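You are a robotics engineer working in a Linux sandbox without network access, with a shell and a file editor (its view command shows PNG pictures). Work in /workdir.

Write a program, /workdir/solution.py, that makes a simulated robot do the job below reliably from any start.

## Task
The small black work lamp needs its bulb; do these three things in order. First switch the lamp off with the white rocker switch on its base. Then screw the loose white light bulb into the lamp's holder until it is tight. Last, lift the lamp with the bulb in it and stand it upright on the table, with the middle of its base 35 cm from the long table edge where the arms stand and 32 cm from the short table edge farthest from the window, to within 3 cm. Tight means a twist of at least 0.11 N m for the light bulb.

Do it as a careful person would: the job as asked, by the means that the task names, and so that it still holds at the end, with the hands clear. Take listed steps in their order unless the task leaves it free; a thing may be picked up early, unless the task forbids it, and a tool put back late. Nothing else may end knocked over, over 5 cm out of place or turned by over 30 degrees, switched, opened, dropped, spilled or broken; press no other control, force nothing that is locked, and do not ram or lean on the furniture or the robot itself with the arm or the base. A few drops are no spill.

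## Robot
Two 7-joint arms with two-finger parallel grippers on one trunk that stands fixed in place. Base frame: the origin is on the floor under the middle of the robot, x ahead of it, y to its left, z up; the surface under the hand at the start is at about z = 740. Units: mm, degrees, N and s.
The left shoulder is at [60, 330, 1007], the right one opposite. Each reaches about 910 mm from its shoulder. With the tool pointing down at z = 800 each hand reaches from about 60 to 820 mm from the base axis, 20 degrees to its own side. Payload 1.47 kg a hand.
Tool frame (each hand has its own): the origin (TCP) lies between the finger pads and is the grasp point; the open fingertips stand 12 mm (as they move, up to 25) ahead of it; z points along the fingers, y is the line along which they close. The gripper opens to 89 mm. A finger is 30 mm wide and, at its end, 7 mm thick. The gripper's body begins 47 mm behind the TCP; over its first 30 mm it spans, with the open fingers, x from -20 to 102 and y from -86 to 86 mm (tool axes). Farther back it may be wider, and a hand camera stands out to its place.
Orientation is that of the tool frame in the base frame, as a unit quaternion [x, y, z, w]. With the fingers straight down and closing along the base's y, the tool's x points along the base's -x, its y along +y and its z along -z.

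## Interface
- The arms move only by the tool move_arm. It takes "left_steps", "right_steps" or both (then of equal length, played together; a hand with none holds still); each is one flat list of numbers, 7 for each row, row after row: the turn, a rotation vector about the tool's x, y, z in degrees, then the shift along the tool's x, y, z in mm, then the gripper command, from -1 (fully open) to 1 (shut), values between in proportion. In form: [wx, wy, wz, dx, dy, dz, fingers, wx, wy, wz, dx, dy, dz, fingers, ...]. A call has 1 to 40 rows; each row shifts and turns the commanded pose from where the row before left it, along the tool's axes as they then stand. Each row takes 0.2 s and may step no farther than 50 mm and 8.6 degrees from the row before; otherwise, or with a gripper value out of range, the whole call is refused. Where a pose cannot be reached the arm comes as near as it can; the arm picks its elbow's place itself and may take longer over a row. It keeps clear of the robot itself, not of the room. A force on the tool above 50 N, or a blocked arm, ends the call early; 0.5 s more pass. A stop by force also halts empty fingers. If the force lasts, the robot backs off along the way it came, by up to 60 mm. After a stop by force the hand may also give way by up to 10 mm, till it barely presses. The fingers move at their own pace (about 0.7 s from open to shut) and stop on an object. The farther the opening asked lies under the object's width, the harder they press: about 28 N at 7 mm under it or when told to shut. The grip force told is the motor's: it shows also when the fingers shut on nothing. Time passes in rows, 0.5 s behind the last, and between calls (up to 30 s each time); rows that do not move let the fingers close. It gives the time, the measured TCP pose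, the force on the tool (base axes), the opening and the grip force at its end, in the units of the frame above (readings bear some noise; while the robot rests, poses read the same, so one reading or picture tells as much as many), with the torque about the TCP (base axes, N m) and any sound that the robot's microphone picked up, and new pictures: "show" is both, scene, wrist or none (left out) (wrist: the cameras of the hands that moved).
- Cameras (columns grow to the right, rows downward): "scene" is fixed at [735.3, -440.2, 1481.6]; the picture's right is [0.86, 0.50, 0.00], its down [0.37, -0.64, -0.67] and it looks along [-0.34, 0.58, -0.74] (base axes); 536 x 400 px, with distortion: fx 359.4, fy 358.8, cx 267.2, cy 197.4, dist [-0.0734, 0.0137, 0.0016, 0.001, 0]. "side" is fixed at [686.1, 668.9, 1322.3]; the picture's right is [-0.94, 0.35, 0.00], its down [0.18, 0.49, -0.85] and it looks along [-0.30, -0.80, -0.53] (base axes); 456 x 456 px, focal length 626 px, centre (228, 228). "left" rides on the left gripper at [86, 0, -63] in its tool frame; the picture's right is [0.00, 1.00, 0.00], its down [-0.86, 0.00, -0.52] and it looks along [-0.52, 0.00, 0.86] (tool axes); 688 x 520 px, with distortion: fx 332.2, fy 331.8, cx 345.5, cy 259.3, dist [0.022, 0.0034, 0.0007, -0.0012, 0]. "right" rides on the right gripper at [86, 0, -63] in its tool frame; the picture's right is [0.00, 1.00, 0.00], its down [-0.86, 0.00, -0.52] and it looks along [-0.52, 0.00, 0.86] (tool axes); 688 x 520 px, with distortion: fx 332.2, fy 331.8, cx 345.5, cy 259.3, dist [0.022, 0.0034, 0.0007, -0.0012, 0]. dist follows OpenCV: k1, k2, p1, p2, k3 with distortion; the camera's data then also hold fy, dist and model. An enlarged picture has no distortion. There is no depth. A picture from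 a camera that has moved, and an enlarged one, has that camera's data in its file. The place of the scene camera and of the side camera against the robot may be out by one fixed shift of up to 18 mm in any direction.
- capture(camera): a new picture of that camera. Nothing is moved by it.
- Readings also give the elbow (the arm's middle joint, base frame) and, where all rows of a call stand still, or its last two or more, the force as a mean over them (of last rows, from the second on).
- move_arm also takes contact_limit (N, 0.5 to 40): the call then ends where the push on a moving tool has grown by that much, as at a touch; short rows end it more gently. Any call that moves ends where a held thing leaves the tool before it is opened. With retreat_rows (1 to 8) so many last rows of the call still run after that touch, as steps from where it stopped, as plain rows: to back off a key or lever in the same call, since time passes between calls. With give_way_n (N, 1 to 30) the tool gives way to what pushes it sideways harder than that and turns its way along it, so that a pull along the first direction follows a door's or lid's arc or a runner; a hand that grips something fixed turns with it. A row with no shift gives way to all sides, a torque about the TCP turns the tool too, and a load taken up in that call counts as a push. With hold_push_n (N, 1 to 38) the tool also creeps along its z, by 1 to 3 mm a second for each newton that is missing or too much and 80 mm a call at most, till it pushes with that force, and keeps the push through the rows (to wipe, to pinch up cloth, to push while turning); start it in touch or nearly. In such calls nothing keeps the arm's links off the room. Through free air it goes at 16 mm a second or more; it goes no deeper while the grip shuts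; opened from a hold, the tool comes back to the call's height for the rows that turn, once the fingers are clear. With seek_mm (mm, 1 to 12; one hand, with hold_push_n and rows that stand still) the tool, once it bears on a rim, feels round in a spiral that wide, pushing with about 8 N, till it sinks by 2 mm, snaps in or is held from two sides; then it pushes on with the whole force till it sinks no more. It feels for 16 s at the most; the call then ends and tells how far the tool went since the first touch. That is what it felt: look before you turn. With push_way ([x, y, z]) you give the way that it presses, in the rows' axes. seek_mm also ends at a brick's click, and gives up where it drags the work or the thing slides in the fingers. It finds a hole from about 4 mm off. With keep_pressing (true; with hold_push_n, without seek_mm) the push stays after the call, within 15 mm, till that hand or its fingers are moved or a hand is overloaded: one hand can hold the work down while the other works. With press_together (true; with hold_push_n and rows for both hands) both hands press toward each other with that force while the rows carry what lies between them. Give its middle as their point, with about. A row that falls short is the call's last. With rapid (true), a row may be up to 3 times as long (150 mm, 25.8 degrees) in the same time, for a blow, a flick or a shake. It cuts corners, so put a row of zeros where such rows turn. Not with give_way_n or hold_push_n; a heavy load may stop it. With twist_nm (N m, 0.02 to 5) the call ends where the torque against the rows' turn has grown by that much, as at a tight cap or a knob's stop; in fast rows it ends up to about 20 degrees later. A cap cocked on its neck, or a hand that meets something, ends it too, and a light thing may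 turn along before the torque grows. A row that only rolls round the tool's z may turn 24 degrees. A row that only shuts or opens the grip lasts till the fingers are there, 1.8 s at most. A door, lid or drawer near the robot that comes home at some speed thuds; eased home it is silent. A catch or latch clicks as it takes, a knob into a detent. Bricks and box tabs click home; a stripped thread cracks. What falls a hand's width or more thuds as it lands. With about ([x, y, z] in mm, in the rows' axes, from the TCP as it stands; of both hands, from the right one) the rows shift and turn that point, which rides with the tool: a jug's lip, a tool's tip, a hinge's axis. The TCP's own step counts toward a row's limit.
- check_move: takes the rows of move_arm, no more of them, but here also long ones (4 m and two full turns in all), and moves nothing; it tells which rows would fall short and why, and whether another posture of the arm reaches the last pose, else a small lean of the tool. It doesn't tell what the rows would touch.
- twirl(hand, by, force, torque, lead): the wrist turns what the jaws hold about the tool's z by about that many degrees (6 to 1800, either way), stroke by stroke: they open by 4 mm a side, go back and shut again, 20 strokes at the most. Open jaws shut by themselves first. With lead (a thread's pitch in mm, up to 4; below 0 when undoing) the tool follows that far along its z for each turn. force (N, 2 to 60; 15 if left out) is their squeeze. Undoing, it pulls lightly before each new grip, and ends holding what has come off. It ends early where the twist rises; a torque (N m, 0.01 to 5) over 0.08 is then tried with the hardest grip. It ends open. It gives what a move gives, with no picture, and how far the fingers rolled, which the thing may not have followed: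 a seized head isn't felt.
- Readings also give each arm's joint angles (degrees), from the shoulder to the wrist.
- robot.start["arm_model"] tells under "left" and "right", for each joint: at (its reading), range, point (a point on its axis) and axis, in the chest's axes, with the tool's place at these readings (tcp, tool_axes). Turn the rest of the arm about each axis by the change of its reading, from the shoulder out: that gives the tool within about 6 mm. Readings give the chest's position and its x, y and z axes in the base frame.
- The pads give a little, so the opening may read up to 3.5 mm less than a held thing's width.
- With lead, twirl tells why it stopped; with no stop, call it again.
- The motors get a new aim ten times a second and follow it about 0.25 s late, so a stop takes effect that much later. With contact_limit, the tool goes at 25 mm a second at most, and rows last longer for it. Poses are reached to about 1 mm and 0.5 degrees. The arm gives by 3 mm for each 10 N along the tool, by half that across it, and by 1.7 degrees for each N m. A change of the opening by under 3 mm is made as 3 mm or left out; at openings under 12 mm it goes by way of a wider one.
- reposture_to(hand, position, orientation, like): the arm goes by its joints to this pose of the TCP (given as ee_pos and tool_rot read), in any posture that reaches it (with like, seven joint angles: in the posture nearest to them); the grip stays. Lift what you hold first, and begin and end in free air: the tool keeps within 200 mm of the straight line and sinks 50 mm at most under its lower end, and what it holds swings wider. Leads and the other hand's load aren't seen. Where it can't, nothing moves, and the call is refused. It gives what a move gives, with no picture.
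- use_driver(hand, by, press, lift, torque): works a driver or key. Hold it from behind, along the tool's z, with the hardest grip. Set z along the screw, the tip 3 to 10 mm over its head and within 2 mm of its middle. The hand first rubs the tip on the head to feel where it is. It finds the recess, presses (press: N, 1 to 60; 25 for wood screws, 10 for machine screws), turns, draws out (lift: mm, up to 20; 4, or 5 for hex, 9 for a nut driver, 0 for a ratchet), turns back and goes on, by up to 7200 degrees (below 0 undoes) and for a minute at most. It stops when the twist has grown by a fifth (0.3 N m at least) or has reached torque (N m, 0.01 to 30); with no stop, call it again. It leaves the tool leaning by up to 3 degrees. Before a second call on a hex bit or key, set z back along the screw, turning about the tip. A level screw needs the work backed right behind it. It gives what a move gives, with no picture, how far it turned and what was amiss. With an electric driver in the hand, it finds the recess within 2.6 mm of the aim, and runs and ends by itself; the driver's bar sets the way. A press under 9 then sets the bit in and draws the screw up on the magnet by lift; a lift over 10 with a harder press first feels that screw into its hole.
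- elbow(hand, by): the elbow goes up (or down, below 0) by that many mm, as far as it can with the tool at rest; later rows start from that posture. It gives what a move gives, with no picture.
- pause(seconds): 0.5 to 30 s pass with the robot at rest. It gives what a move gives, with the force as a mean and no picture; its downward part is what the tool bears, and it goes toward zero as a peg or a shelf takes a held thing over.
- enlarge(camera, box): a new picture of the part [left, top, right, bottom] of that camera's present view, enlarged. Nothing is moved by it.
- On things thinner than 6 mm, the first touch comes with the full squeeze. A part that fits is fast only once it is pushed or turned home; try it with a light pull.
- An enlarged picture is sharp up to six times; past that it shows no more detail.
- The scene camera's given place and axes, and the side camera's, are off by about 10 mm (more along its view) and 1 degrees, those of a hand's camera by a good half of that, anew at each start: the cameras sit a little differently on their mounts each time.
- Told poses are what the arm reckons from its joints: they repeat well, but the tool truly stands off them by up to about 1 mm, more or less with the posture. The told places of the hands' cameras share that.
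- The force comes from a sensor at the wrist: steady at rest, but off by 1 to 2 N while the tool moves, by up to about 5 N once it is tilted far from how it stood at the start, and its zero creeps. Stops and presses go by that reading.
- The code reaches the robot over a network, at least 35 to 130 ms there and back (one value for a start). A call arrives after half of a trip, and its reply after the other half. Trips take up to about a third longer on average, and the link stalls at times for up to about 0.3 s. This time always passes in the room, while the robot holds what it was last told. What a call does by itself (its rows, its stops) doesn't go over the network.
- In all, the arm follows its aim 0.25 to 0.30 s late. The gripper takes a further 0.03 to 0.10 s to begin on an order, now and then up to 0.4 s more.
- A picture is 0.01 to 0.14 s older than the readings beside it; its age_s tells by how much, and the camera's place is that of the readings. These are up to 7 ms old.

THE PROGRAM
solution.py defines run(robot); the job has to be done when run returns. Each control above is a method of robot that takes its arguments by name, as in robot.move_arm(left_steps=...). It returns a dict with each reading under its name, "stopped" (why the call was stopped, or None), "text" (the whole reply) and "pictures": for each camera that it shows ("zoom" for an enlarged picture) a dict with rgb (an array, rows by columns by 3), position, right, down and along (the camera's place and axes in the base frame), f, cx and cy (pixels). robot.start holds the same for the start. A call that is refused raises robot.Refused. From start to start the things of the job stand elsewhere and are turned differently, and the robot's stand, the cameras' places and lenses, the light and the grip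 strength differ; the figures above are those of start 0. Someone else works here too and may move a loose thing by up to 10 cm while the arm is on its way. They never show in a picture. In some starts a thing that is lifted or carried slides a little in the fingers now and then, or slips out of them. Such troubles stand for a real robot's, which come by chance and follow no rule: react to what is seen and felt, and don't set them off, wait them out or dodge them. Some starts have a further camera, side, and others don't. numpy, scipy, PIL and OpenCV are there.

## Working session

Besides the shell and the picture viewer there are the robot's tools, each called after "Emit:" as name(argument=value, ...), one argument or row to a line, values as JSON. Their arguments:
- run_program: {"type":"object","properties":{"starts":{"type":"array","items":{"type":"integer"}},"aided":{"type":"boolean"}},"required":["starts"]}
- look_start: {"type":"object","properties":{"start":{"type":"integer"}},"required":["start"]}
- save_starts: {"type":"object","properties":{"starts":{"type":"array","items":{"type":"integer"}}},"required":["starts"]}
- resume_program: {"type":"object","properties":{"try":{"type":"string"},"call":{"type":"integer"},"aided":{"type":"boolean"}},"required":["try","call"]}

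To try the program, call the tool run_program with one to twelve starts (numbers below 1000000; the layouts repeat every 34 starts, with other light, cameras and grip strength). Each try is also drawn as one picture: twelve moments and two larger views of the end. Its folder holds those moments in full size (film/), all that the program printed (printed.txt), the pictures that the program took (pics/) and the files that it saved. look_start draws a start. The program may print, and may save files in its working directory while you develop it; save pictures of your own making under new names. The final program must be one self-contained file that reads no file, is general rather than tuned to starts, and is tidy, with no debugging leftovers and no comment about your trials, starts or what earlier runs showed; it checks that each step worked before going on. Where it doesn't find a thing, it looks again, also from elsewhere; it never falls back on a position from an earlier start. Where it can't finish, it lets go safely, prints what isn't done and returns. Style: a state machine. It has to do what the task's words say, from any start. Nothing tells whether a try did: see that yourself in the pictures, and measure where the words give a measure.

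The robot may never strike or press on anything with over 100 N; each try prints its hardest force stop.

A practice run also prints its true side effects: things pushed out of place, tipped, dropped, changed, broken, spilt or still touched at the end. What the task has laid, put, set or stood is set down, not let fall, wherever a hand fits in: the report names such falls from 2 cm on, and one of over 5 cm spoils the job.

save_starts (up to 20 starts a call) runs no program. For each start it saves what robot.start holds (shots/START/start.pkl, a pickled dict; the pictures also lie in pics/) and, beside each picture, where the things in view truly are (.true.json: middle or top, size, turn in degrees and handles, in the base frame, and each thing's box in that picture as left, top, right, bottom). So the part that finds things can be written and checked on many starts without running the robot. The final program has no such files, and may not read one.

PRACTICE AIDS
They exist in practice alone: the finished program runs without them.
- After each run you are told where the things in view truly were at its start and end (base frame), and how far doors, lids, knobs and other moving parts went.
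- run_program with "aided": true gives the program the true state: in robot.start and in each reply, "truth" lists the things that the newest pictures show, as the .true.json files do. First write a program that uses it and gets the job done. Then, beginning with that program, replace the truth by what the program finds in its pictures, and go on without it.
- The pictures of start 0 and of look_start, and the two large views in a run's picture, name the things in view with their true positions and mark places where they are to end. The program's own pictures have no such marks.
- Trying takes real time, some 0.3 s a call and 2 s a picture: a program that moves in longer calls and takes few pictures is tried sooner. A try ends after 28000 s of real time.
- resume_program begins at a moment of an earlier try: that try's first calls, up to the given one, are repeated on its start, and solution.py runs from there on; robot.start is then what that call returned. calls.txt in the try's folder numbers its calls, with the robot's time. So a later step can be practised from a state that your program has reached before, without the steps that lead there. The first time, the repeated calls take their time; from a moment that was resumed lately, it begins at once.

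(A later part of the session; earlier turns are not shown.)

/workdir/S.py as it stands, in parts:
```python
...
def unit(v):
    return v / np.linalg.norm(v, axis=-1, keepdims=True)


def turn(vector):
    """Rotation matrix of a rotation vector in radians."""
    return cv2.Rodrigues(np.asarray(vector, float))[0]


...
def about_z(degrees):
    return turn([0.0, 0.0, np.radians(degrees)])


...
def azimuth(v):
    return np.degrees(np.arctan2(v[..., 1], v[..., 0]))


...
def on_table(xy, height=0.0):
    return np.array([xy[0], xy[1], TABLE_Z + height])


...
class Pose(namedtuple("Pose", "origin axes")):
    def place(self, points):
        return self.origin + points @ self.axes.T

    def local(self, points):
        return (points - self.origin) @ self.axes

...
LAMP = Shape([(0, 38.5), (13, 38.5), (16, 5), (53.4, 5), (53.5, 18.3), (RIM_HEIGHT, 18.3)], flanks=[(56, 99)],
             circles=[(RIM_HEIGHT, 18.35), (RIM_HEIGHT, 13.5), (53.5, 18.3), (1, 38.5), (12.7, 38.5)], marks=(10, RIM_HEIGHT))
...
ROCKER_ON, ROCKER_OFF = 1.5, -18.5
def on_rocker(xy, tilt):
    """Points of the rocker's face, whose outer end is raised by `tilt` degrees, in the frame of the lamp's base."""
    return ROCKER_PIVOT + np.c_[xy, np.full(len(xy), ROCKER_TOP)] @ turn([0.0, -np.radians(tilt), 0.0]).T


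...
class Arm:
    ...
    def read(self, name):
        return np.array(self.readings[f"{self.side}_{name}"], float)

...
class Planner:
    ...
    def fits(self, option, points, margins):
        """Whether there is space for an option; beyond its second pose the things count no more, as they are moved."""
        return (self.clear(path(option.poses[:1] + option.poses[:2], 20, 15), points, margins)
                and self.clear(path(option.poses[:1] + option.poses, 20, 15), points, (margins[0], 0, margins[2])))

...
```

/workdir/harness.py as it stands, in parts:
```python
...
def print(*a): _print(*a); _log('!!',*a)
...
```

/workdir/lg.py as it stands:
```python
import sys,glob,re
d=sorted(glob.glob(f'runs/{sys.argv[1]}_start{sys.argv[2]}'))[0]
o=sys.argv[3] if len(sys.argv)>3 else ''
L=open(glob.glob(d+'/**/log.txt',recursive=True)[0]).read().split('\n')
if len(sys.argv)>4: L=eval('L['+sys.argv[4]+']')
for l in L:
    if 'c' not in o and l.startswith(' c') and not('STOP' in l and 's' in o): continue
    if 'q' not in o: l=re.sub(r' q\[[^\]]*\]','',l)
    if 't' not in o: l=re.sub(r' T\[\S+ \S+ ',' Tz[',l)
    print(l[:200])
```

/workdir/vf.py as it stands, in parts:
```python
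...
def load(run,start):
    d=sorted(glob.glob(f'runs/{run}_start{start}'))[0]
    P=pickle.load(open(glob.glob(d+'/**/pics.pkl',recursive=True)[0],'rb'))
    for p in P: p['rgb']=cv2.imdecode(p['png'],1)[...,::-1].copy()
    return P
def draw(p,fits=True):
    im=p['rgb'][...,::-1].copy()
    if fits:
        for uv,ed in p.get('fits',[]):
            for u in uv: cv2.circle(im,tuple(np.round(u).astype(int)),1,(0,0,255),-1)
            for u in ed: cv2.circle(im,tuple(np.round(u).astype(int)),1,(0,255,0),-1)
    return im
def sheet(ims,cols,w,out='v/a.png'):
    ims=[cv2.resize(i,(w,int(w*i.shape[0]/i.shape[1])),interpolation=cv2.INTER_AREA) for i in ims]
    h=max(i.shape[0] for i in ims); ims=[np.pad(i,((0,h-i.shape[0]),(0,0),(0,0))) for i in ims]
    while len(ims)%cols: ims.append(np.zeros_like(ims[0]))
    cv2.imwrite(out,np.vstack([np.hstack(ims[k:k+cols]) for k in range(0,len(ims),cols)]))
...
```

```bash
cd /workdir && cat > cal.py <<'E'
# offline calibration replay
import sys,pickle,glob; from S import *
def sightings(d):
    F=pickle.load(open(d+'/fits.pkl','rb')); P=pickle.load(open(d+'/pics.pkl','rb')); out=[]
    for f in F:
        p=P[f['pic']]
        if f['shape']=='L' and f['sup']>0.6: out.append(dict(f,side=int(p['src']=='right'),eye=np.array(p['position']),axes=unit(np.array([p['right'],p['down'],p['along']]))))
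    return out
def predicted(s,mount):
    eye=s['eye']+mount[:3]@s['axes']; ax=turn(mount[3:])@s['axes']; return eye+Pose(*s['rel']).place(LAMP.marks)@ax
if __name__=='__main__':
    S_=sightings(sys.argv[1]); usual=np.array([4,4,10,.008,.008,.008])
    for side in (0,1):
        ss=[s for s in S_ if s['side']==side and s['truth']][:int(sys.argv[2])]
        def res(x): return np.r_[x*0.3,np.ravel([(predicted(s,x*usual)-on_table(s['truth']['centre'])-LAMP.marks) for s in ss])]
        x=least_squares(res,np.zeros(6)).x; print('side',side,'mount',(x*usual)[:3].round(1),np.degrees((x*usual)[3:]).round(2))
        for s in ss: print(' ',s['state'],s['pic'],'az%.0f'%azimuth(-s['axes'][2]),'right%.0f'%azimuth(s['axes'][0]),np.round(s['rel'][0]),(predicted(s,x*usual)-on_table(s['truth']['centre'])-LAMP.marks).round(1).ravel(),'raw',(predicted(s,0*usual)-on_table(s['truth']['centre'])-LAMP.marks).round(1).ravel())
E
python cal.py runs/027_start10231 6; python lg.py 027 10231 cq | sed -n '/== study_lamp/,/== recover/p' | grep -B1 "option" | cut -c1-200
```

```text
side 0 mount [-2.9 -1.5  1.2] [-0.35 -0.56  0.73]
  study_lamp 11 az-175 right95 [  5. -17. 265.] [0.2 0.8 0.5 0.1 0.7 0.6] raw [1.9 1.5 3.4 1.2 1.3 3.4]
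  study_lamp 13 az-105 right-171 [  9. -12. 268.] [ 1.1  0.1 -0.1  1.   1.1 -0. ] raw [-0.6  1.8  2.3 -0.6  1.9  2.4]
  press_switch 16 az60 right-48 [-41. -10. 240.] [0.5 0.6 0.3 0.8 0.7 0.3] raw [-0.2  0.1  3.1  0.1  0.4  3.1]
  study_lamp 28 az-175 right95 [  5. -15. 267.] [-0.1  1.   0.1 -0.   0.9  0.1] raw [1.6 1.6 2.9 1.1 1.5 2.9]
  study_lamp 30 az-105 right-171 [  9. -13. 269.] [ 0.8  0.4 -0.4  0.7  1.5 -0.4] raw [-0.9  2.2  2.  -0.8  2.2  2. ]
  press_switch 33 az60 right-48 [-43.  -8. 243.] [0.4 0.4 0.1 0.7 0.6 0.1] raw [-0.3 -0.   2.9 -0.   0.3  2.9]
side 1 mount [-5.8  2.3  8.8] [ 0.46 -1.29  1.12]
  study_lamp 7 az-175 right95 [  5. -16. 263.] [ 1.1 -1.3  0.7  0.6 -1.1  0.7] raw [-7.6 -1.9  4.7 -7.5 -1.2  4.7]
  study_lamp 9 az-105 right-171 [  6. -22. 258.] [-0.9 -0.8 -0.7 -1.2 -0.1 -0.7] raw [-1.4 -9.5  3.6 -2.3 -9.   3.6]
  study_lamp 24 az-175 right95 [ 10. -22. 262.] [ 0.5 -1.5  0.2 -0.1 -1.4  0.2] raw [-8.2 -1.9  4.2 -8.  -1.3  4.2]
  study_lamp 26 az-105 right-171 [ 12. -21. 259.] [-0.9 -0.9 -0.9 -1.2 -0.1 -0.9] raw [-1.4 -9.5  3.4 -2.3 -8.9  3.4]
  study_lamp 41 az-175 right95 [  9. -17. 261.] [ 0.5 -1.3  0.3 -0.1 -1.2  0.3] raw [-8.1 -1.8  4.3 -8.  -1.2  4.3]
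  study_lamp 43 az-105 right-171 [ 10. -17. 258.] [-1.  -1.  -0.8 -1.3 -0.3 -0.8] raw [-1.5 -9.5  3.5 -2.3 -9.1  3.5]
 c15 move_ r n10 t18 [629.2 98.2 907.1] F[-0.2 0.7 -0.3] Tz[-0.010] w88.8 q[45 49 -12 57 5 67 -149] 
  option right lean9 side185 cam185 None gaps [90 72 154] cpu4
--
 c20 move_ r n11 t32 [656.9 51.2 903.9] F[-0.5 0.5 0.4] Tz[-0.040] w88.8 q[35 37 -2 82 -3 42 116] 
  option right lean19 side204 cam280 None gaps [56 69 135] cpu6
--
 c25 move_ l n11 t44 [639.5 100.4 908.3] F[0.1 0.2 0.2] Tz[0.000] w88.8 q[47 30 -29 93 12 53 -160] 
  option left lean9 side185 cam185 None gaps [85 72 154] cpu9
--
 c28 move_ l n12 t50 [661.4 49.2 904.6] F[0.0 0.0 0.0] Tz[-0.010] w88.8 q[66 43 -50 87 22 51 -64] 
  option left lean19 side204 cam280 None gaps [58 69 135] cpu11
--
 c31 move_ l n8 t57 [557.4 -98.1 952.5] F[-0.2 0.3 -0.4] Tz[0.000] w88.8 q[64 44 -34 63 14 77 -100] 
  option left lean9 side225 cam225 None gaps [158 113 199] cpu16
--
 c36 move_ l n11 t70 [738.1 147.4 887.7] F[0.2 0.4 -0.2] Tz[-0.010] w0.0 q[9 47 0 65 21 63 41] 
  option left lean20 side100 cam38 None gaps [28 6 15] cpu20
--
 c58 move_ r n9 t114 [634.1 93.8 908.7] F[0.0 0.8 -0.5] Tz[-0.020] w88.8 q[34 49 8 56 -12 68 -142] 
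  option right lean9 side185 cam185 None gaps [84 72 154] cpu29
--
 c63 move_ r n11 t131 [662.3 49.5 905.3] F[-0.6 0.8 0.2] Tz[-0.050] w88.8 q[31 38 3 81 -7 43 118] 
  option right lean19 side204 cam280 None gaps [69 69 135] cpu32
--
 c68 move_ l n11 t144 [637.1 100.1 907.3] F[-0.1 -0.2 0.2] Tz[0.000] w88.8 q[21 27 3 93 -7 53 -148] 
  option left lean9 side185 cam185 None gaps [79 72 154] cpu36
--
 c71 move_ l n12 t151 [660.8 49.1 905.2] F[0.2 0.3 -0.2] Tz[-0.010] w88.8 q[43 34 -18 87 -7 49 -47] 
  option left lean19 side204 cam280 None gaps [70 69 135] cpu40
--
 c74 move_ l n15 t160 [542.1 -39.3 952.7] F[0.1 0.0 0.0] Tz[-0.010] w88.8 q[32 21 7 94 -7 57 -153] 
  option left lean9 side165 cam165 None gaps [193 113 199] cpu46
--
 c79 move_ l n11 t179 [740.8 148.9 888.6] F[0.2 0.1 -0.1] Tz[0.000] w0.0 q[8 47 2 64 20 63 42] 
  option left lean20 side100 cam38 None gaps [28 6 15] cpu53
--
 c101 move_ r n10 t221 [633.0 94.3 908.4] F[0.5 0.4 -0.1] Tz[-0.010] w88.8 q[32 50 11 56 -14 68 -142] 
  option right lean9 side185 cam185 None gaps [84 72 154] cpu61
--
 c106 move_ r n11 t236 [662.0 48.0 901.9] F[-0.3 0.3 -0.7] Tz[-0.020] w88.8 q[31 38 3 81 -7 43 117] 
  option right lean19 side204 cam280 None gaps [69 69 135] cpu65
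--
 c111 move_ l n11 t248 [638.0 100.8 907.5] F[0.2 0.4 0.1] Tz[-0.020] w88.8 q[20 26 4 94 -8 52 -148] 
  option left lean9 side185 cam185 None gaps [79 72 154] cpu69
--
 c114 move_ l n12 t255 [661.0 50.5 904.3] F[0.4 0.2 -0.2] Tz[-0.010] w88.8 q[40 33 -15 88 -9 49 -46] 
  option left lean19 side204 cam280 None gaps [69 69 135] cpu72
--
 c119 move_ r n10 t267 [584.6 -113.9 951.6] F[0.7 -0.5 -0.6] Tz[0.020] w88.8 q[20 16 0 101 8 59 121] 
  option right lean9 side255 cam255 None gaps [116 113 199] cpu77
--
 c126 move_ l n11 t282 [741.3 147.9 889.5] F[0.4 0.1 1.2] Tz[-0.020] w0.0 q[9 47 1 64 20 64 41] 
  option left lean20 side100 cam38 None gaps [28 6 15] cpu81
--
 c148 move_ r n9 t326 [632.9 95.6 910.9] F[0.2 0.6 -0.3] Tz[-0.010] w88.8 q[34 49 8 56 -12 68 -142] 
  option right lean9 side185 cam185 None gaps [84 72 154] cpu92
--
 c153 move_ r n11 t342 [662.1 48.8 904.3] F[-0.1 0.4 0.0] Tz[-0.010] w88.8 q[31 38 3 81 -7 42 117] 
  option right lean19 side204 cam280 None gaps [69 69 135] cpu95
--
 c158 move_ l n11 t355 [639.3 100.7 909.3] F[0.3 0.3 -0.4] Tz[0.000] w88.8 q[21 26 2 93 -6 52 -148] 
  option left lean9 side185 cam185 None gaps [80 72 154] cpu100
--
 c161 move_ l n12 t364 [659.9 49.6 903.7] F[0.3 0.0 -0.4] Tz[0.010] w88.8 q[42 33 -17 88 -8 49 -46] 
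  option left lean19 side204 cam280 None gaps [70 69 135] cpu105
--
 c166 move_ l n6 t381 [557.9 -13.8 952.9] F[0.3 0.0 -0.4] Tz[0.010] w88.8 q[30 20 5 96 0 56 169] 
  option left lean9 side135 cam135 None gaps [179 113 199] cpu112
--
 c171 move_ l n11 t394 [740.2 149.4 886.2] F[0.4 0.1 -0.4] Tz[-0.020] w0.0 q[9 48 0 64 21 64 41] 
  option left lean20 side100 cam38 None gaps [27 6 15] cpu117
--
 c193 move_ r n10 t439 [633.0 93.6 908.9] F[0.2 -0.1 -0.2] Tz[0.000] w88.8 q[32 49 11 57 -14 68 -142] 
  option right lean9 side185 cam185 None gaps [84 72 154] cpu127
--
 c198 move_ r n11 t455 [661.3 49.3 904.9] F[-0.6 0.2 -0.3] Tz[-0.020] w88.8 q[31 38 3 81 -7 43 118] 
  option right lean19 side204 cam280 None gaps [69 69 135] cpu131
--
 c203 move_ l n11 t468 [636.6 101.4 906.6] F[0.1 -0.2 -0.4] Tz[0.020] w88.8 q[19 26 5 94 -8 52 -147] 
  option left lean9 side185 cam185 None gaps [79 72 154] cpu135
--
 c206 move_ l n12 t476 [660.8 49.6 904.0] F[0.2 0.0 -0.5] Tz[0.020] w88.8 q[42 33 -16 87 -9 49 -47] 
  option left lean19 side204 cam280 None gaps [69 69 135] cpu139
--
 c209 move_ l n7 t483 [558.4 -98.5 952.3] F[0.3 0.1 -0.5] Tz[0.000] w88.8 q[44 40 0 63 -10 77 -89] 
  option left lean9 side225 cam225 None gaps [161 113 199] cpu144
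--
 c214 move_ l n11 t497 [741.9 147.5 888.3] F[-0.2 -0.1 0.0] Tz[0.020] w0.0 q[10 48 -0 63 21 64 41] 
  option left lean20 side100 cam38 None gaps [27 6 15] cpu150
--
 c236 move_ r n9 t544 [633.3 93.6 909.2] F[-0.1 0.3 -0.5] Tz[-0.020] w88.8 q[34 49 8 57 -12 68 -143] 
  option right lean9 side185 cam185 None gaps [84 72 154] cpu162
--
 c241 move_ r n11 t562 [660.8 49.3 903.6] F[-0.2 1.1 -0.1] Tz[-0.060] w88.8 q[31 38 3 81 -7 43 118] 
  option right lean19 side204 cam280 None gaps [69 69 135] cpu167
--
 c246 move_ l n11 t576 [639.5 101.5 905.9] F[0.0 -0.2 -0.4] Tz[0.020] w88.8 q[21 27 2 93 -6 53 -148] 
  option left lean9 side185 cam185 None gaps [80 72 154] cpu171
--
 c249 move_ l n12 t584 [660.9 49.8 904.8] F[0.2 -0.3 -0.4] Tz[0.030] w88.8 q[42 33 -17 87 -8 49 -47] 
  option left lean19 side204 cam280 None gaps [69 69 135] cpu176
--
 c252 move_ l n15 t594 [542.9 -40.8 952.4] F[0.3 -0.2 -0.2] Tz[0.010] w88.8 q[31 22 9 94 -8 57 -152] 
  option left lean9 side165 cam165 None gaps [193 113 199] cpu181
--
 c257 move_ l n11 t610 [740.2 148.1 887.1] F[0.2 -0.1 -0.2] Tz[-0.010] w0.0 q[9 47 1 64 20 64 41] 
  option left lean20 side100 cam38 None gaps [27 6 15] cpu188
--
 c279 move_ r n10 t657 [631.8 95.3 906.8] F[-0.2 0.6 -1.0] Tz[-0.020] w88.8 q[32 49 11 57 -14 67 -142] 
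  option right lean9 side185 cam185 None gaps [84 72 154] cpu199
--
 c284 move_ r n11 t674 [662.0 49.4 904.3] F[-0.6 0.4 0.6] Tz[-0.020] w88.8 q[31 38 3 81 -6 43 117] 
  option right lean19 side204 cam280 None gaps [69 69 135] cpu204
--
 c289 move_ l n11 t689 [638.9 101.1 910.0] F[0.4 -0.1 0.0] Tz[0.030] w88.8 q[20 26 3 93 -7 52 -148] 
  option left lean9 side185 cam185 None gaps [80 72 154] cpu208
--
 c292 move_ l n12 t696 [660.8 49.0 903.4] F[0.4 -0.3 -0.4] Tz[0.040] w88.8 q[41 33 -15 87 -9 49 -46] 
  option left lean19 side204 cam280 None gaps [69 69 135] cpu213
--
 c297 move_ r n10 t712 [585.9 -115.3 954.1] F[0.7 0.0 -0.4] Tz[0.020] w88.8 q[21 16 -1 101 9 59 121] 
  option right lean9 side255 cam255 None gaps [116 113 199] cpu219
--
 c304 move_ l n11 t728 [741.5 150.5 887.6] F[0.4 0.2 0.0] Tz[0.000] w0.0 q[9 48 0 63 21 64 41] 
  option left lean20 side100 cam38 None gaps [27 6 15] cpu224
--
 c326 move_ r n9 t776 [633.8 94.3 906.6] F[0.2 0.3 -0.6] Tz[0.000] w88.8 q[34 49 8 57 -12 67 -142] 
  option right lean9 side185 cam185 None gaps [84 72 154] cpu236
--
 c331 move_ r n11 t792 [662.4 49.4 904.7] F[-0.2 0.6 -0.1] Tz[-0.040] w88.8 q[30 38 4 80 -8 43 118] 
  option right lean19 side204 cam280 None gaps [69 69 135] cpu241
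--
 c336 move_ l n11 t807 [640.4 102.6 908.5] F[0.1 -0.3 -0.3] Tz[0.010] w88.8 q[21 27 2 93 -7 52 -148] 
  option left lean9 side185 cam185 None gaps [80 72 154] cpu246
--
 c339 move_ l n12 t815 [660.7 48.9 903.8] F[0.1 -0.1 0.0] Tz[0.020] w88.8 q[42 34 -17 87 -8 49 -46] 
  option left lean19 side204 cam280 None gaps [69 69 135] cpu250
--
 c344 move_ l n6 t832 [557.7 -13.5 953.8] F[0.5 0.0 -0.1] Tz[-0.010] w88.8 q[32 20 3 95 1 56 169] 
  option left lean9 side135 cam135 None gaps [179 113 199] cpu258
--
 c349 move_ l n11 t849 [741.5 148.4 889.7] F[0.5 -0.3 0.3] Tz[-0.020] w0.0 q[10 48 -0 63 22 64 40] 
  option left lean20 side100 cam38 None gaps [27 6 15] cpu265
--
 c371 move_ r n10 t892 [634.5 94.3 909.3] F[0.3 -0.1 0.8] Tz[0.000] w88.8 q[32 50 11 56 -14 68 -141] 
  option right lean9 side185 cam185 None gaps [84 72 154] cpu274
--
 c376 move_ r n11 t909 [662.8 49.8 904.8] F[-0.7 1.2 -0.1] Tz[-0.070] w88.8 q[30 38 3 80 -8 43 118] 
  option right lean19 side204 cam280 None gaps [69 69 135] cpu280
--
 c381 move_ l n11 t924 [637.0 101.5 908.0] F[0.0 -0.1 -0.1] Tz[0.010] w88.8 q[20 26 4 94 -7 52 -148] 
  option left lean9 side185 cam185 None gaps [80 72 154] cpu284
--
 c384 move_ l n12 t931 [661.7 49.1 904.2] F[0.2 -0.1 -0.3] Tz[0.010] w88.8 q[41 34 -15 87 -9 49 -46] 
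  option left lean19 side204 cam280 None gaps [69 69 135] cpu288
--
 c387 move_ l n8 t938 [557.9 -99.1 952.2] F[0.1 0.3 -0.1] Tz[-0.010] w88.8 q[43 40 1 62 -10 78 -88] 
  option left lean9 side225 cam225 None gaps [167 113 199] cpu293
--
 c392 move_ l n11 t952 [741.1 149.0 887.6] F[0.4 0.1 -0.4] Tz[-0.020] w0.0 q[10 48 -1 64 22 64 40] 
  option left lean20 side100 cam38 None gaps [27 6 15] cpu298
--
 c414 move_ r n9 t1002 [632.0 95.6 908.3] F[0.3 0.0 -0.6] Tz[0.010] w88.8 q[34 49 8 57 -12 67 -143] 
  option right lean9 side185 cam185 None gaps [84 72 154] cpu310
--
 c419 move_ r n11 t1019 [662.5 50.5 906.0] F[-0.3 0.4 -0.2] Tz[-0.020] w88.8 q[30 38 3 80 -8 43 118] 
  option right lean19 side204 cam280 None gaps [69 69 135] cpu315
--
 c424 move_ l n11 t1031 [640.3 101.1 908.4] F[0.4 0.2 0.0] Tz[-0.010] w88.8 q[21 27 2 93 -7 52 -148] 
  option left lean9 side185 cam185 None gaps [80 72 154] cpu319
--
 c427 move_ l n12 t1038 [661.0 49.8 904.8] F[0.1 0.2 -0.3] Tz[-0.020] w88.8 q[42 33 -17 88 -9 48 -46] 
  option left lean19 side204 cam280 None gaps [69 69 135] cpu322
--
 c430 move_ l n15 t1046 [542.6 -40.3 954.1] F[0.3 0.0 -0.4] Tz[0.000] w88.8 q[30 22 10 93 -8 58 -152] 
  option left lean9 side165 cam165 None gaps [193 113 199] cpu327
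--
 c435 move_ l n11 t1060 [741.6 148.3 887.8] F[0.3 0.0 -0.2] Tz[-0.020] w0.0 q[8 48 2 64 20 64 42] 
  option left lean20 side100 cam38 None gaps [27 6 15] cpu331
--
 c457 move_ r n10 t1106 [632.4 94.9 909.6] F[-0.1 0.2 -1.0] Tz[-0.010] w88.8 q[32 49 11 57 -14 68 -142] 
  option right lean9 side185 cam185 None gaps [84 72 154] cpu342
--
 c462 move_ r n11 t1122 [661.9 49.3 903.6] F[-0.1 0.3 -0.9] Tz[-0.010] w88.8 q[30 38 3 80 -7 43 117] 
  option right lean19 side204 cam280 None gaps [69 69 135] cpu346
--
 c467 move_ l n11 t1135 [638.4 101.9 908.6] F[0.1 -0.4 0.1] Tz[0.000] w88.8 q[20 26 4 93 -7 53 -148] 
  option left lean9 side185 cam185 None gaps [80 72 154] cpu349
--
 c470 move_ l n12 t1142 [660.0 47.6 902.4] F[0.1 -0.2 -0.1] Tz[0.010] w88.8 q[41 33 -15 88 -10 48 -46] 
  option left lean19 side204 cam280 None gaps [69 69 135] cpu353
--
 c475 move_ r n10 t1156 [584.8 -115.2 951.8] F[0.7 0.0 -0.8] Tz[0.020] w88.8 q[20 16 -1 101 8 58 121] 
  option right lean9 side255 cam255 None gaps [116 113 199] cpu357
--
 c482 move_ l n11 t1172 [741.7 148.3 891.6] F[0.0 -0.2 0.9] Tz[-0.010] w0.0 q[9 47 0 64 21 63 41] 
  option left lean20 side100 cam38 None gaps [27 6 15] cpu361
--
 c504 move_ r n9 t1221 [634.0 95.1 909.9] F[0.0 0.0 -0.5] Tz[0.000] w88.8 q[34 49 8 56 -12 68 -142] 
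  option right lean9 side185 cam185 None gaps [84 72 154] cpu371
--
 c509 move_ r n11 t1237 [662.9 49.9 905.3] F[-0.1 0.4 -0.4] Tz[-0.020] w88.8 q[30 38 3 80 -7 43 118] 
  option right lean19 side204 cam280 None gaps [69 69 135] cpu375
--
 c514 move_ l n11 t1249 [639.3 100.1 907.4] F[0.1 -0.6 0.4] Tz[0.010] w88.8 q[21 27 2 93 -7 53 -148] 
  option left lean9 side185 cam185 None gaps [80 72 154] cpu379
--
 c517 move_ l n12 t1256 [661.3 49.5 904.7] F[0.4 -0.6 0.1] Tz[0.030] w88.8 q[43 34 -18 87 -7 48 -48] 
  option left lean19 side204 cam280 None gaps [69 69 135] cpu383
--
 c522 move_ l n6 t1270 [558.2 -14.5 954.4] F[0.0 -0.4 0.9] Tz[0.000] w88.8 q[30 20 4 95 0 56 169] 
  option left lean9 side135 cam135 None gaps [179 113 199] cpu388
--
 c527 move_ l n11 t1283 [741.6 149.0 890.5] F[0.2 -0.5 0.3] Tz[-0.010] w0.0 q[9 47 -0 64 21 64 41] 
  option left lean20 side100 cam38 None gaps [27 6 15] cpu393
```

```bash
cd /workdir && cat > ps.py <<'E'
import glob,re,sys,numpy as np
for d in sorted(glob.glob(sys.argv[1]+'/log.txt')):
    L=open(d).read().split('\n'); yaw=None
    for i,l in enumerate(L):
        m=re.match(r'  rocker \[(\S+)',l)
        if m: yaw=float(m[1])
        if l.startswith('== press_switch'):
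            seg=[]
            for k in L[i+1:]:
                if k.startswith('=='): break
                seg.append(k)
            opt=[k for k in seg if 'option' in k]; p=[n for n,k in enumerate(seg) if ' pause ' in k]
            if not p: continue
            F=[np.array(re.search(r'F\[(.*?)\]',k)[1].split(),float) for k in seg[p[0]:] if k.startswith(' c')]
            F=np.array(F)-F[0]; k=F[:,2].argmax(); a=np.radians(yaw)
            print(d[5:-8],opt[-1][9:40],'yaw%.0f'%yaw,'n%d'%len(F),'Fz%.1f'%F[k,2],'out%.1f'%-(F[k,0]*np.cos(a)+F[k,1]*np.sin(a)),'side%.1f'%(-F[k,0]*np.sin(a)+F[k,1]*np.cos(a)),'click' if any('click' in k for k in seg) else '--')
E
python ps.py 'runs/02[4-7]*'
```

```text
024_start1023 left lean20 side170 cam37 None  yaw201 n8 Fz6.3 out-1.9 side-1.2 click
024_start2009 left lean20 side170 cam217 None yaw200 n8 Fz4.6 out-1.1 side-0.9 click
024_start3001 right lean20 side240 cam287 Non yaw271 n8 Fz3.7 out-0.0 side0.2 click
024_start4005 left lean50 side190 cam280 None yaw98 n9 Fz4.4 out-1.0 side0.4 click
024_start5010 left lean20 side130 cam357 None yaw182 n10 Fz8.4 out-2.6 side-0.3 click
024_start6006 left lean20 side170 cam303 None yaw111 n9 Fz5.4 out-1.8 side2.2 click
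024_start7002 left lean20 side90 cam137 None  yaw132 n7 Fz2.4 out-1.3 side0.7 click
024_start9000 left lean20 side190 cam323 None yaw159 n8 Fz3.4 out0.9 side-0.4 click
025_start1023 left lean20 side170 cam217 None yaw200 n9 Fz7.4 out-1.0 side-0.9 click
025_start1101 right lean40 side240 cam138 Non yaw340 n9 Fz3.9 out-0.9 side-0.8 click
025_start1202 left lean20 side130 cam357 None yaw180 n9 Fz7.9 out-3.3 side-1.0 click
025_start2009 left lean20 side170 cam37 None  yaw200 n8 Fz4.4 out-1.5 side-0.8 click
025_start2108 left lean20 side300 cam2 None g yaw21 n8 Fz3.3 out1.3 side0.6 click
025_start4005 left lean50 side190 cam280 None yaw98 n9 Fz6.9 out-1.5 side1.8 click
025_start6006 left lean20 side170 cam303 None yaw112 n9 Fz5.0 out-1.5 side-0.1 click
025_start9003 left lean50 side190 cam280 None yaw96 n8 Fz4.3 out-0.5 side0.5 click
026_start10007 left lean20 side260 cam127 None yaw324 n8 Fz2.5 out0.1 side1.4 click
026_start20001 right lean20 side240 cam287 Non yaw270 n9 Fz5.7 out-0.1 side-0.2 click
026_start2009 left lean20 side170 cam217 None yaw200 n8 Fz5.5 out-1.8 side-2.0 click
026_start2108 left lean20 side300 cam2 None g yaw21 n7 Fz2.3 out0.2 side0.5 click
026_start30012 left lean20 side190 cam323 None yaw160 n7 Fz2.1 out-0.4 side-0.1 click
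026_start6006 left lean20 side170 cam303 None yaw112 n9 Fz4.4 out-0.8 side1.6 click
026_start8014 left lean20 side190 cam143 None yaw160 n7 Fz2.0 out-0.5 side-0.0 click
026_start9003 left lean50 side190 cam280 None yaw96 n9 Fz5.0 out-0.6 side0.8 click
027_start10213 right lean40 side240 cam138 Non yaw340 n10 Fz5.3 out1.5 side-1.2 click
027_start10215 left lean50 side170 cam260 None yaw259 n9 Fz3.6 out0.8 side-1.2 click
027_start10223 right lean40 side240 cam138 Non yaw329 n11 Fz7.9 out0.6 side-3.1 click
027_start10226 right lean20 side210 cam272 Non yaw283 n11 Fz8.0 out-1.5 side-4.0 click
027_start10227 left lean50 side190 cam280 None yaw98 n10 Fz7.3 out-1.3 side2.4 click
027_start10228 right lean50 side270 cam180 Non yaw199 n10 Fz7.7 out-3.2 side-0.0 click
027_start10229 left lean50 side230 cam300 None yaw189 n12 Fz14.3 out-6.2 side-5.1 --
027_start10229 left lean50 side230 cam300 None yaw189 n17 Fz26.9 out-10.3 side-9.1 --
027_start10229 left lean50 side230 cam300 None yaw188 n20 Fz33.1 out-12.3 side-10.3 click
027_start10229 left lean50 side230 cam300 None yaw189 n20 Fz35.1 out-14.7 side-11.9 --
027_start10229 right lean50 side230 cam300 Non yaw191 n20 Fz35.6 out-18.2 side2.4 --
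027_start10229 left lean50 side230 cam300 None yaw190 n20 Fz34.1 out-15.0 side-13.4 --
027_start10229 left lean50 side230 cam300 None yaw190 n20 Fz34.0 out-14.4 side-13.2 --
027_start10229 left lean50 side230 cam287 None yaw191 n20 Fz38.8 out-13.7 side-14.6 --
027_start10229 right lean30 side280 cam203 Non yaw191 n20 Fz36.5 out-21.5 side6.8 --
027_start10229 left lean50 side230 cam287 None yaw191 n20 Fz34.5 out-10.7 side-10.3 --
027_start10229 right lean30 side270 cam207 Non yaw191 n20 Fz34.2 out-12.7 side2.5 --
027_start10229 right lean30 side280 cam203 Non yaw191 n20 Fz33.1 out-12.0 side3.5 --
027_start10229 right lean30 side270 cam193 Non yaw190 n20 Fz31.4 out-11.4 side3.9 --
```

```bash
cd /workdir && python lg.py 027 10229 ct | grep -E "^ c(59|69|7[1-4]) " | cut -c1-120; python - <<'E'
from S import *
import pickle
from vf import *
P=load('027',10229); p=P[19]; print(p['state'],p['hand'],p['truth']['lamp switch'],p['truth']['work lamp'])
A=Rotation.from_quat(p['hand'][1]).as_matrix(); print(A.round(2))
lamp=Pose(np.array([688,-26,740.]),about_z(189)); tcp=Pose(np.array([645.5,-36.6,784.2]),A)
for x in(-15,15):
  for y in(-6.5,6.5): print(x,y,lamp.local(tcp.place(np.array([x,y,24.5]))).round(1))
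print('rocker',on_rocker(np.array([(a,b) for a in(-9.65,0,9.65) for b in (-6.6,6.6)]),ROCKER_ON).round(1))
sheet([draw(P[i],False) for i in (18,19)],2,600)
E
```

```text
 c59 pause l n0 t107 [643.9 -34.5 795.2] F[-1.1 0.3 -0.3] T[-0.010 -0.130 -0.130] w0.0 
 c69 move_ l n3 t119 [645.1 -36.1 784.4] F[-6.7 3.3 12.2] T[0.140 -0.140 0.000] w0.0 
 c71 move_ l n3 t122 [645.5 -36.6 784.2] F[-8.4 5.8 17.9] T[0.170 -0.150 0.050] w0.0 
 c72 move_ l n3 t123 [645.4 -36.6 784.1] F[-9.0 5.8 20.5] T[0.160 -0.200 0.020] w0.0 
 c73 move_ l n3 t124 [646.0 -36.9 784.2] F[-10.8 6.5 23.4] T[0.220 -0.240 0.040] w0.0 
 c74 move_ l n3 t125 [646.0 -37.0 784.1] F[-12.7 7.7 26.6] T[0.240 -0.250 0.040] w0.0 
press_switch (None, None, None) {'name': 'lamp switch', 'centre': [664.0, -32.0, 758.0], 'handles': [[664.0, -32.0, 761.0]], 'moves': 'turns', 'axis': [-0.15, 0.99, 0.0], 'pivot': [664.0, -32.0, 757.0], 'now': 10.0, 'shut_open': [-10.0, 10.0]} {'name': 'work lamp', 'centre': [688.0, -26.0, 790.0], 'size': [78.0, 78.0, 101.0], 'yaw': -81.0, 'tilt': 0, 'foot_top_z': [740.0, 841.0]}Traceback (most recent call last):
  File "<stdin>", line 5, in <module>
  File "scipy/spatial/transform/_rotation.pyx", line 1012, in scipy.spatial.transform._rotation.Rotation.from_quat
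  File "scipy/spatial/transform/_rotation.pyx", line 850, in scipy.spatial.transform._rotation.Rotation.__init__
ValueError: Expected `quat` to have shape (4,) or (N, 4), got ().
```

View /workdir/v/a.png

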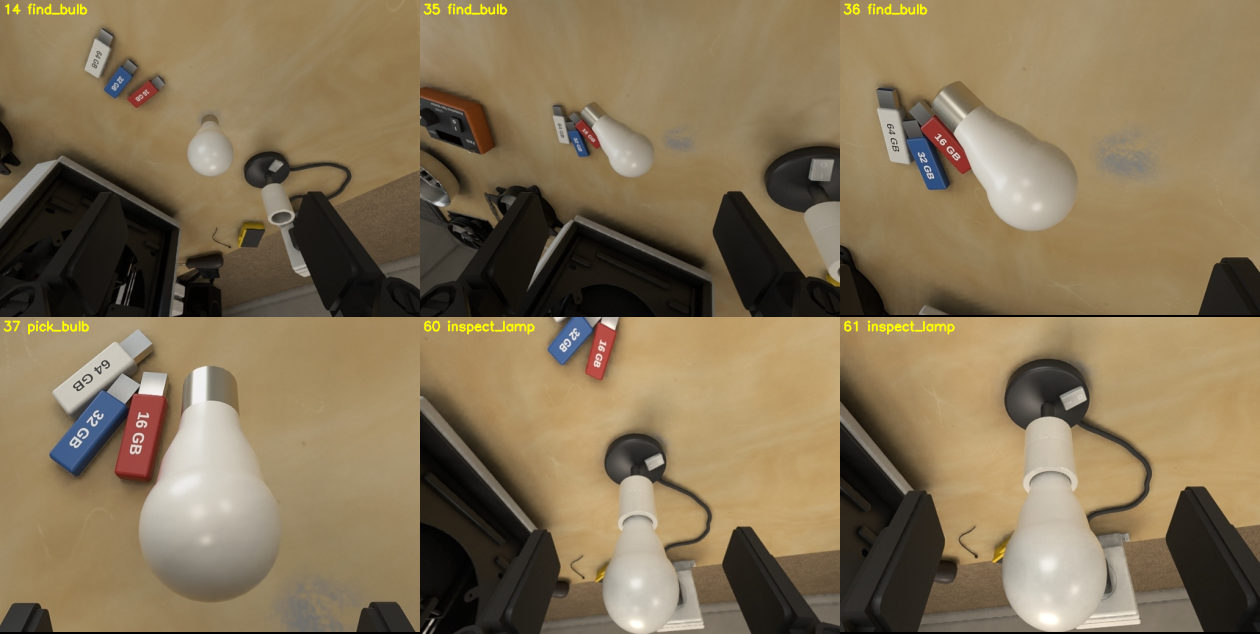

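```bash
cd /workdir && ls && wc -l src/*.py && cat build.sh && cat src/a_base.py src/b_view.py
```

```text
S.py
build.sh
c1.py
c2.py
c3.py
cal.py
dg.py
e1.py
e2.py
ed.py
exp1.py
exp2.py
exp3.py
exp4.py
exp5.py
exp6.py
fe.py
fz.py
g.py
harness.py
hb.py
kin.py
lb.py
lg.py
lib0.py
log.txt
ly.py
montage.py
p2.py
pics
pk.py
pl.py
pr.py
ps.py
rf.py
rk.py
runs
shots
show.py
smoke.py
solution.py
src
src_018
src_024
start0
t1.py
t10.py
t11.py
t12.py
t2.py
t20.py
t21.py
t22.py
t3.py
t4.py
t5.py
t6.py
t7.py
t8.py
t9.py
truth.py
u1.py
u2.py
v
vf.py
viz.py
  111 src/a_base.py
   68 src/b_view.py
   45 src/c_find.py
  253 src/d_fit.py
   85 src/e_rocker.py
   78 src/f_room.py
  204 src/g_arm.py
  155 src/h_plan.py
  139 src/i_sight.py
  101 src/j_options.py
  336 src/k_job.py
 1575 total
#!/bin/bash
cd /workdir; cat src/*.py > S.py
if [ "$1" = final ]; then cp S.py solution.py; else
ST=$(python - <<'P'
import re
s=open('/workdir/src/k_job.py').read(); s=s[s.index('# ---- states'):]
print([n for n in re.findall(r'def (\w+)\(self\):',s) if n!='next_step'])
P
)
(cat S.py; echo "_STATES=$ST"; cat harness.py) > solution.py; fi
python -c "import solution"
python smoke.py | tail -1; rm -f pics.pkl fits.pkl heights.npy; python -m pyflakes S.py 2>/dev/null | head
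"""Switches the work lamp off, screws its bulb in and stands the lamp at a measured place on the table.

Both hand cameras look at the lamp and the bulb; models of the two are fitted to the pictures, which also
calibrates the cameras. Every motion is first played through on a model of the arm and of the room.
The job itself is the state machine in `Job`. Units are mm, degrees, N and N m, in the base frame.
"""
import itertools
from collections import Counter, deque, namedtuple

import cv2
import numpy as np
from scipy import ndimage
from scipy.optimize import least_squares
from scipy.spatial.transform import Rotation

UP = np.array([0.0, 0.0, 1.0])
TABLE_Z = 740.0
FROM_LONG_EDGE, FROM_SHORT_EDGE = 350.0, 320.0


class Trouble(Exception):
    """A step did not go as planned."""


# ---------------------------------------------------------------- geometry

def unit(v):
    return v / np.linalg.norm(v, axis=-1, keepdims=True)


def turn(vector):
    """Rotation matrix of a rotation vector in radians."""
    return cv2.Rodrigues(np.asarray(vector, float))[0]


def turn_vector(matrix):
    return cv2.Rodrigues(np.ascontiguousarray(matrix))[0].ravel()


def about_z(degrees):
    return turn([0.0, 0.0, np.radians(degrees)])


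def heading(degrees):
    a = np.radians(degrees)
    return np.stack([np.cos(a), np.sin(a), np.zeros_like(a)], -1)


def azimuth(v):
    return np.degrees(np.arctan2(v[..., 1], v[..., 0]))


def wrap(degrees):
    return (degrees + 180.0) % 360.0 - 180.0


def ramp(x, low, high):
    return np.clip((x - low) / (high - low), 0.0, 1.0)


def soften(r):
    """Residuals whose squares give outliers little weight."""
    return np.sign(r) * np.sqrt(np.log1p(r * r))


def on_table(xy, height=0.0):
    return np.array([xy[0], xy[1], TABLE_Z + height])


def leaning(side, lean, roll=0.0):
    """Tool axes with the fingers down and the body leaning toward azimuth `side`, where at roll 0 the camera is."""
    return about_z(side) @ turn([0.0, np.radians(lean), 0.0]) @ np.diag([1.0, -1.0, -1.0]) @ about_z(roll)


class Pose(namedtuple("Pose", "origin axes")):
    def place(self, points):
        return self.origin + points @ self.axes.T

    def local(self, points):
        return (points - self.origin) @ self.axes

    def relative(self, other):
        """The pose `other` in this frame."""
        return Pose(self.local(other.origin), self.axes.T @ other.axes)

    def absolute(self, other):
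        """The pose that is `other` in this frame."""
        return Pose(self.place(other.origin), self.axes @ other.axes)

    def shifted(self, by):
        return Pose(self.origin + by, self.axes)

    def turned(self, degrees, centre):
        """This pose turned about the vertical through `centre`."""
        rotation = about_z(degrees)
        return Pose(centre + rotation @ (self.origin - centre), rotation @ self.axes)

    def gap(self, other):
        angle = np.linalg.norm(turn_vector(self.axes.T @ other.axes))
        return np.linalg.norm(other.origin - self.origin), np.degrees(angle)


def path(poses, step, angle):
    """The poses after the first, with more between them so that none is over `step` and `angle` from the last."""
    out = []
    for a, b in zip(poses, poses[1:]):
        count = int(np.ceil(max(*np.divide(a.gap(b), (step, angle)), 0.01)))
        twist = turn_vector(a.axes.T @ b.axes)
        for share in np.arange(1, count + 1) / count:
            out.append(Pose(a.origin + share * (b.origin - a.origin), a.axes @ turn(share * twist)))
    return out


# ---------------------------------------------------------------- pictures

class View:
    """A hand camera's picture without distortion.

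    `light` and `blueness` are measured against the table's wood, and `ground` marks bare wood or carpet.
    `mount` is that camera's estimated error (shift, turn); `hand` is the gripper, which hides a part of the scene.
    """

    def __init__(self, picture, mount, hand):
        self.mount, self.hand = mount, hand
        self.told_eye = np.array(picture["position"], float)
        self.told_axes = unit(np.array([picture["right"], picture["down"], picture["along"]], float))
        self.f, self.centre = picture["f"], np.array([picture["cx"], picture["cy"]])
        rgb = picture["rgb"]
        if "dist" in picture:
            ideal = np.array([[self.f, 0, self.centre[0]], [0, self.f, self.centre[1]], [0, 0, 1]])
            real = ideal.copy()
            real[1, 1] = picture["fy"]
            maps = cv2.initUndistortRectifyMap(real, np.array(picture["dist"], float), None, ideal, rgb.shape[1::-1], cv2.CV_32F)
            rgb = cv2.remap(rgb, *maps, cv2.INTER_LINEAR, borderMode=cv2.BORDER_REPLICATE)
        self.size = np.array(rgb.shape[1::-1])
        red, green, blue = cv2.split(np.log(cv2.GaussianBlur(rgb.astype(np.float32), (0, 0), 0.8) + 6))
        self.light, self.blueness, greenness = (red + green + blue) / 3, blue - red, green - (red + blue) / 2
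        wood = (self.blueness < -0.3) & (self.blueness > -0.8) & (greenness > 0.04) & (self.light > 4.2)
        if wood.sum() < 500:
            wood = self.blueness <= np.percentile(self.blueness, 20)
        self.light -= np.median(self.light[wood])
        self.blueness -= np.percentile(self.blueness[wood], 40)
        greenness -= np.median(greenness[wood])
        self.ground = (np.abs(self.blueness) < 0.19) & (np.abs(greenness + 0.02) < 0.07) & (self.light > -0.9)

    def camera(self, mount=None):
        mount = self.mount if mount is None else mount
        return self.told_eye + mount[:3] @ self.told_axes, turn(mount[3:]) @ self.told_axes

    @property
    def eye(self):
        return self.camera()[0]

    def project(self, points, mount=None):
        eye, axes = self.camera(mount)
        local = (points - eye) @ axes.T
        return self.centre + self.f * local[..., :2] / np.maximum(local[..., 2:], 1e-3)

    def outline(self, points, tangents):
        """The pixels of a contour, and its normals in the picture."""
        uv = self.project(points)
        return uv, unit(self.project(points + 0.1 * tangents) - uv + 1e-9)[..., ::-1] * [1, -1]

    def pixels(self, image, uv, outside=0.0):
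        flat = np.clip(uv.reshape(-1, 2), -9, 9999).astype(np.float32)
        padded = np.concatenate([flat, np.zeros((1024 - len(flat) % 1024, 2), np.float32)]).reshape(-1, 1024, 2)
        values = cv2.remap(image, padded, None, cv2.INTER_LINEAR, borderValue=(outside,) * 3)
        return values.reshape((-1,) + image.shape[2:])[:len(flat)].reshape(uv.shape[:-1] + image.shape[2:])

    def sample(self, image, points, outside=0.0):
        return self.pixels(image, self.project(points), outside)

    @property
    def pale(self):
        return ramp(self.blueness, 0.10, 0.24) * ramp(self.light, -0.55, -0.3)

    @property
    def dark(self):
        return ramp(-self.light, 0.35, 0.7) * ramp(self.blueness, 0.05, 0.2)
```

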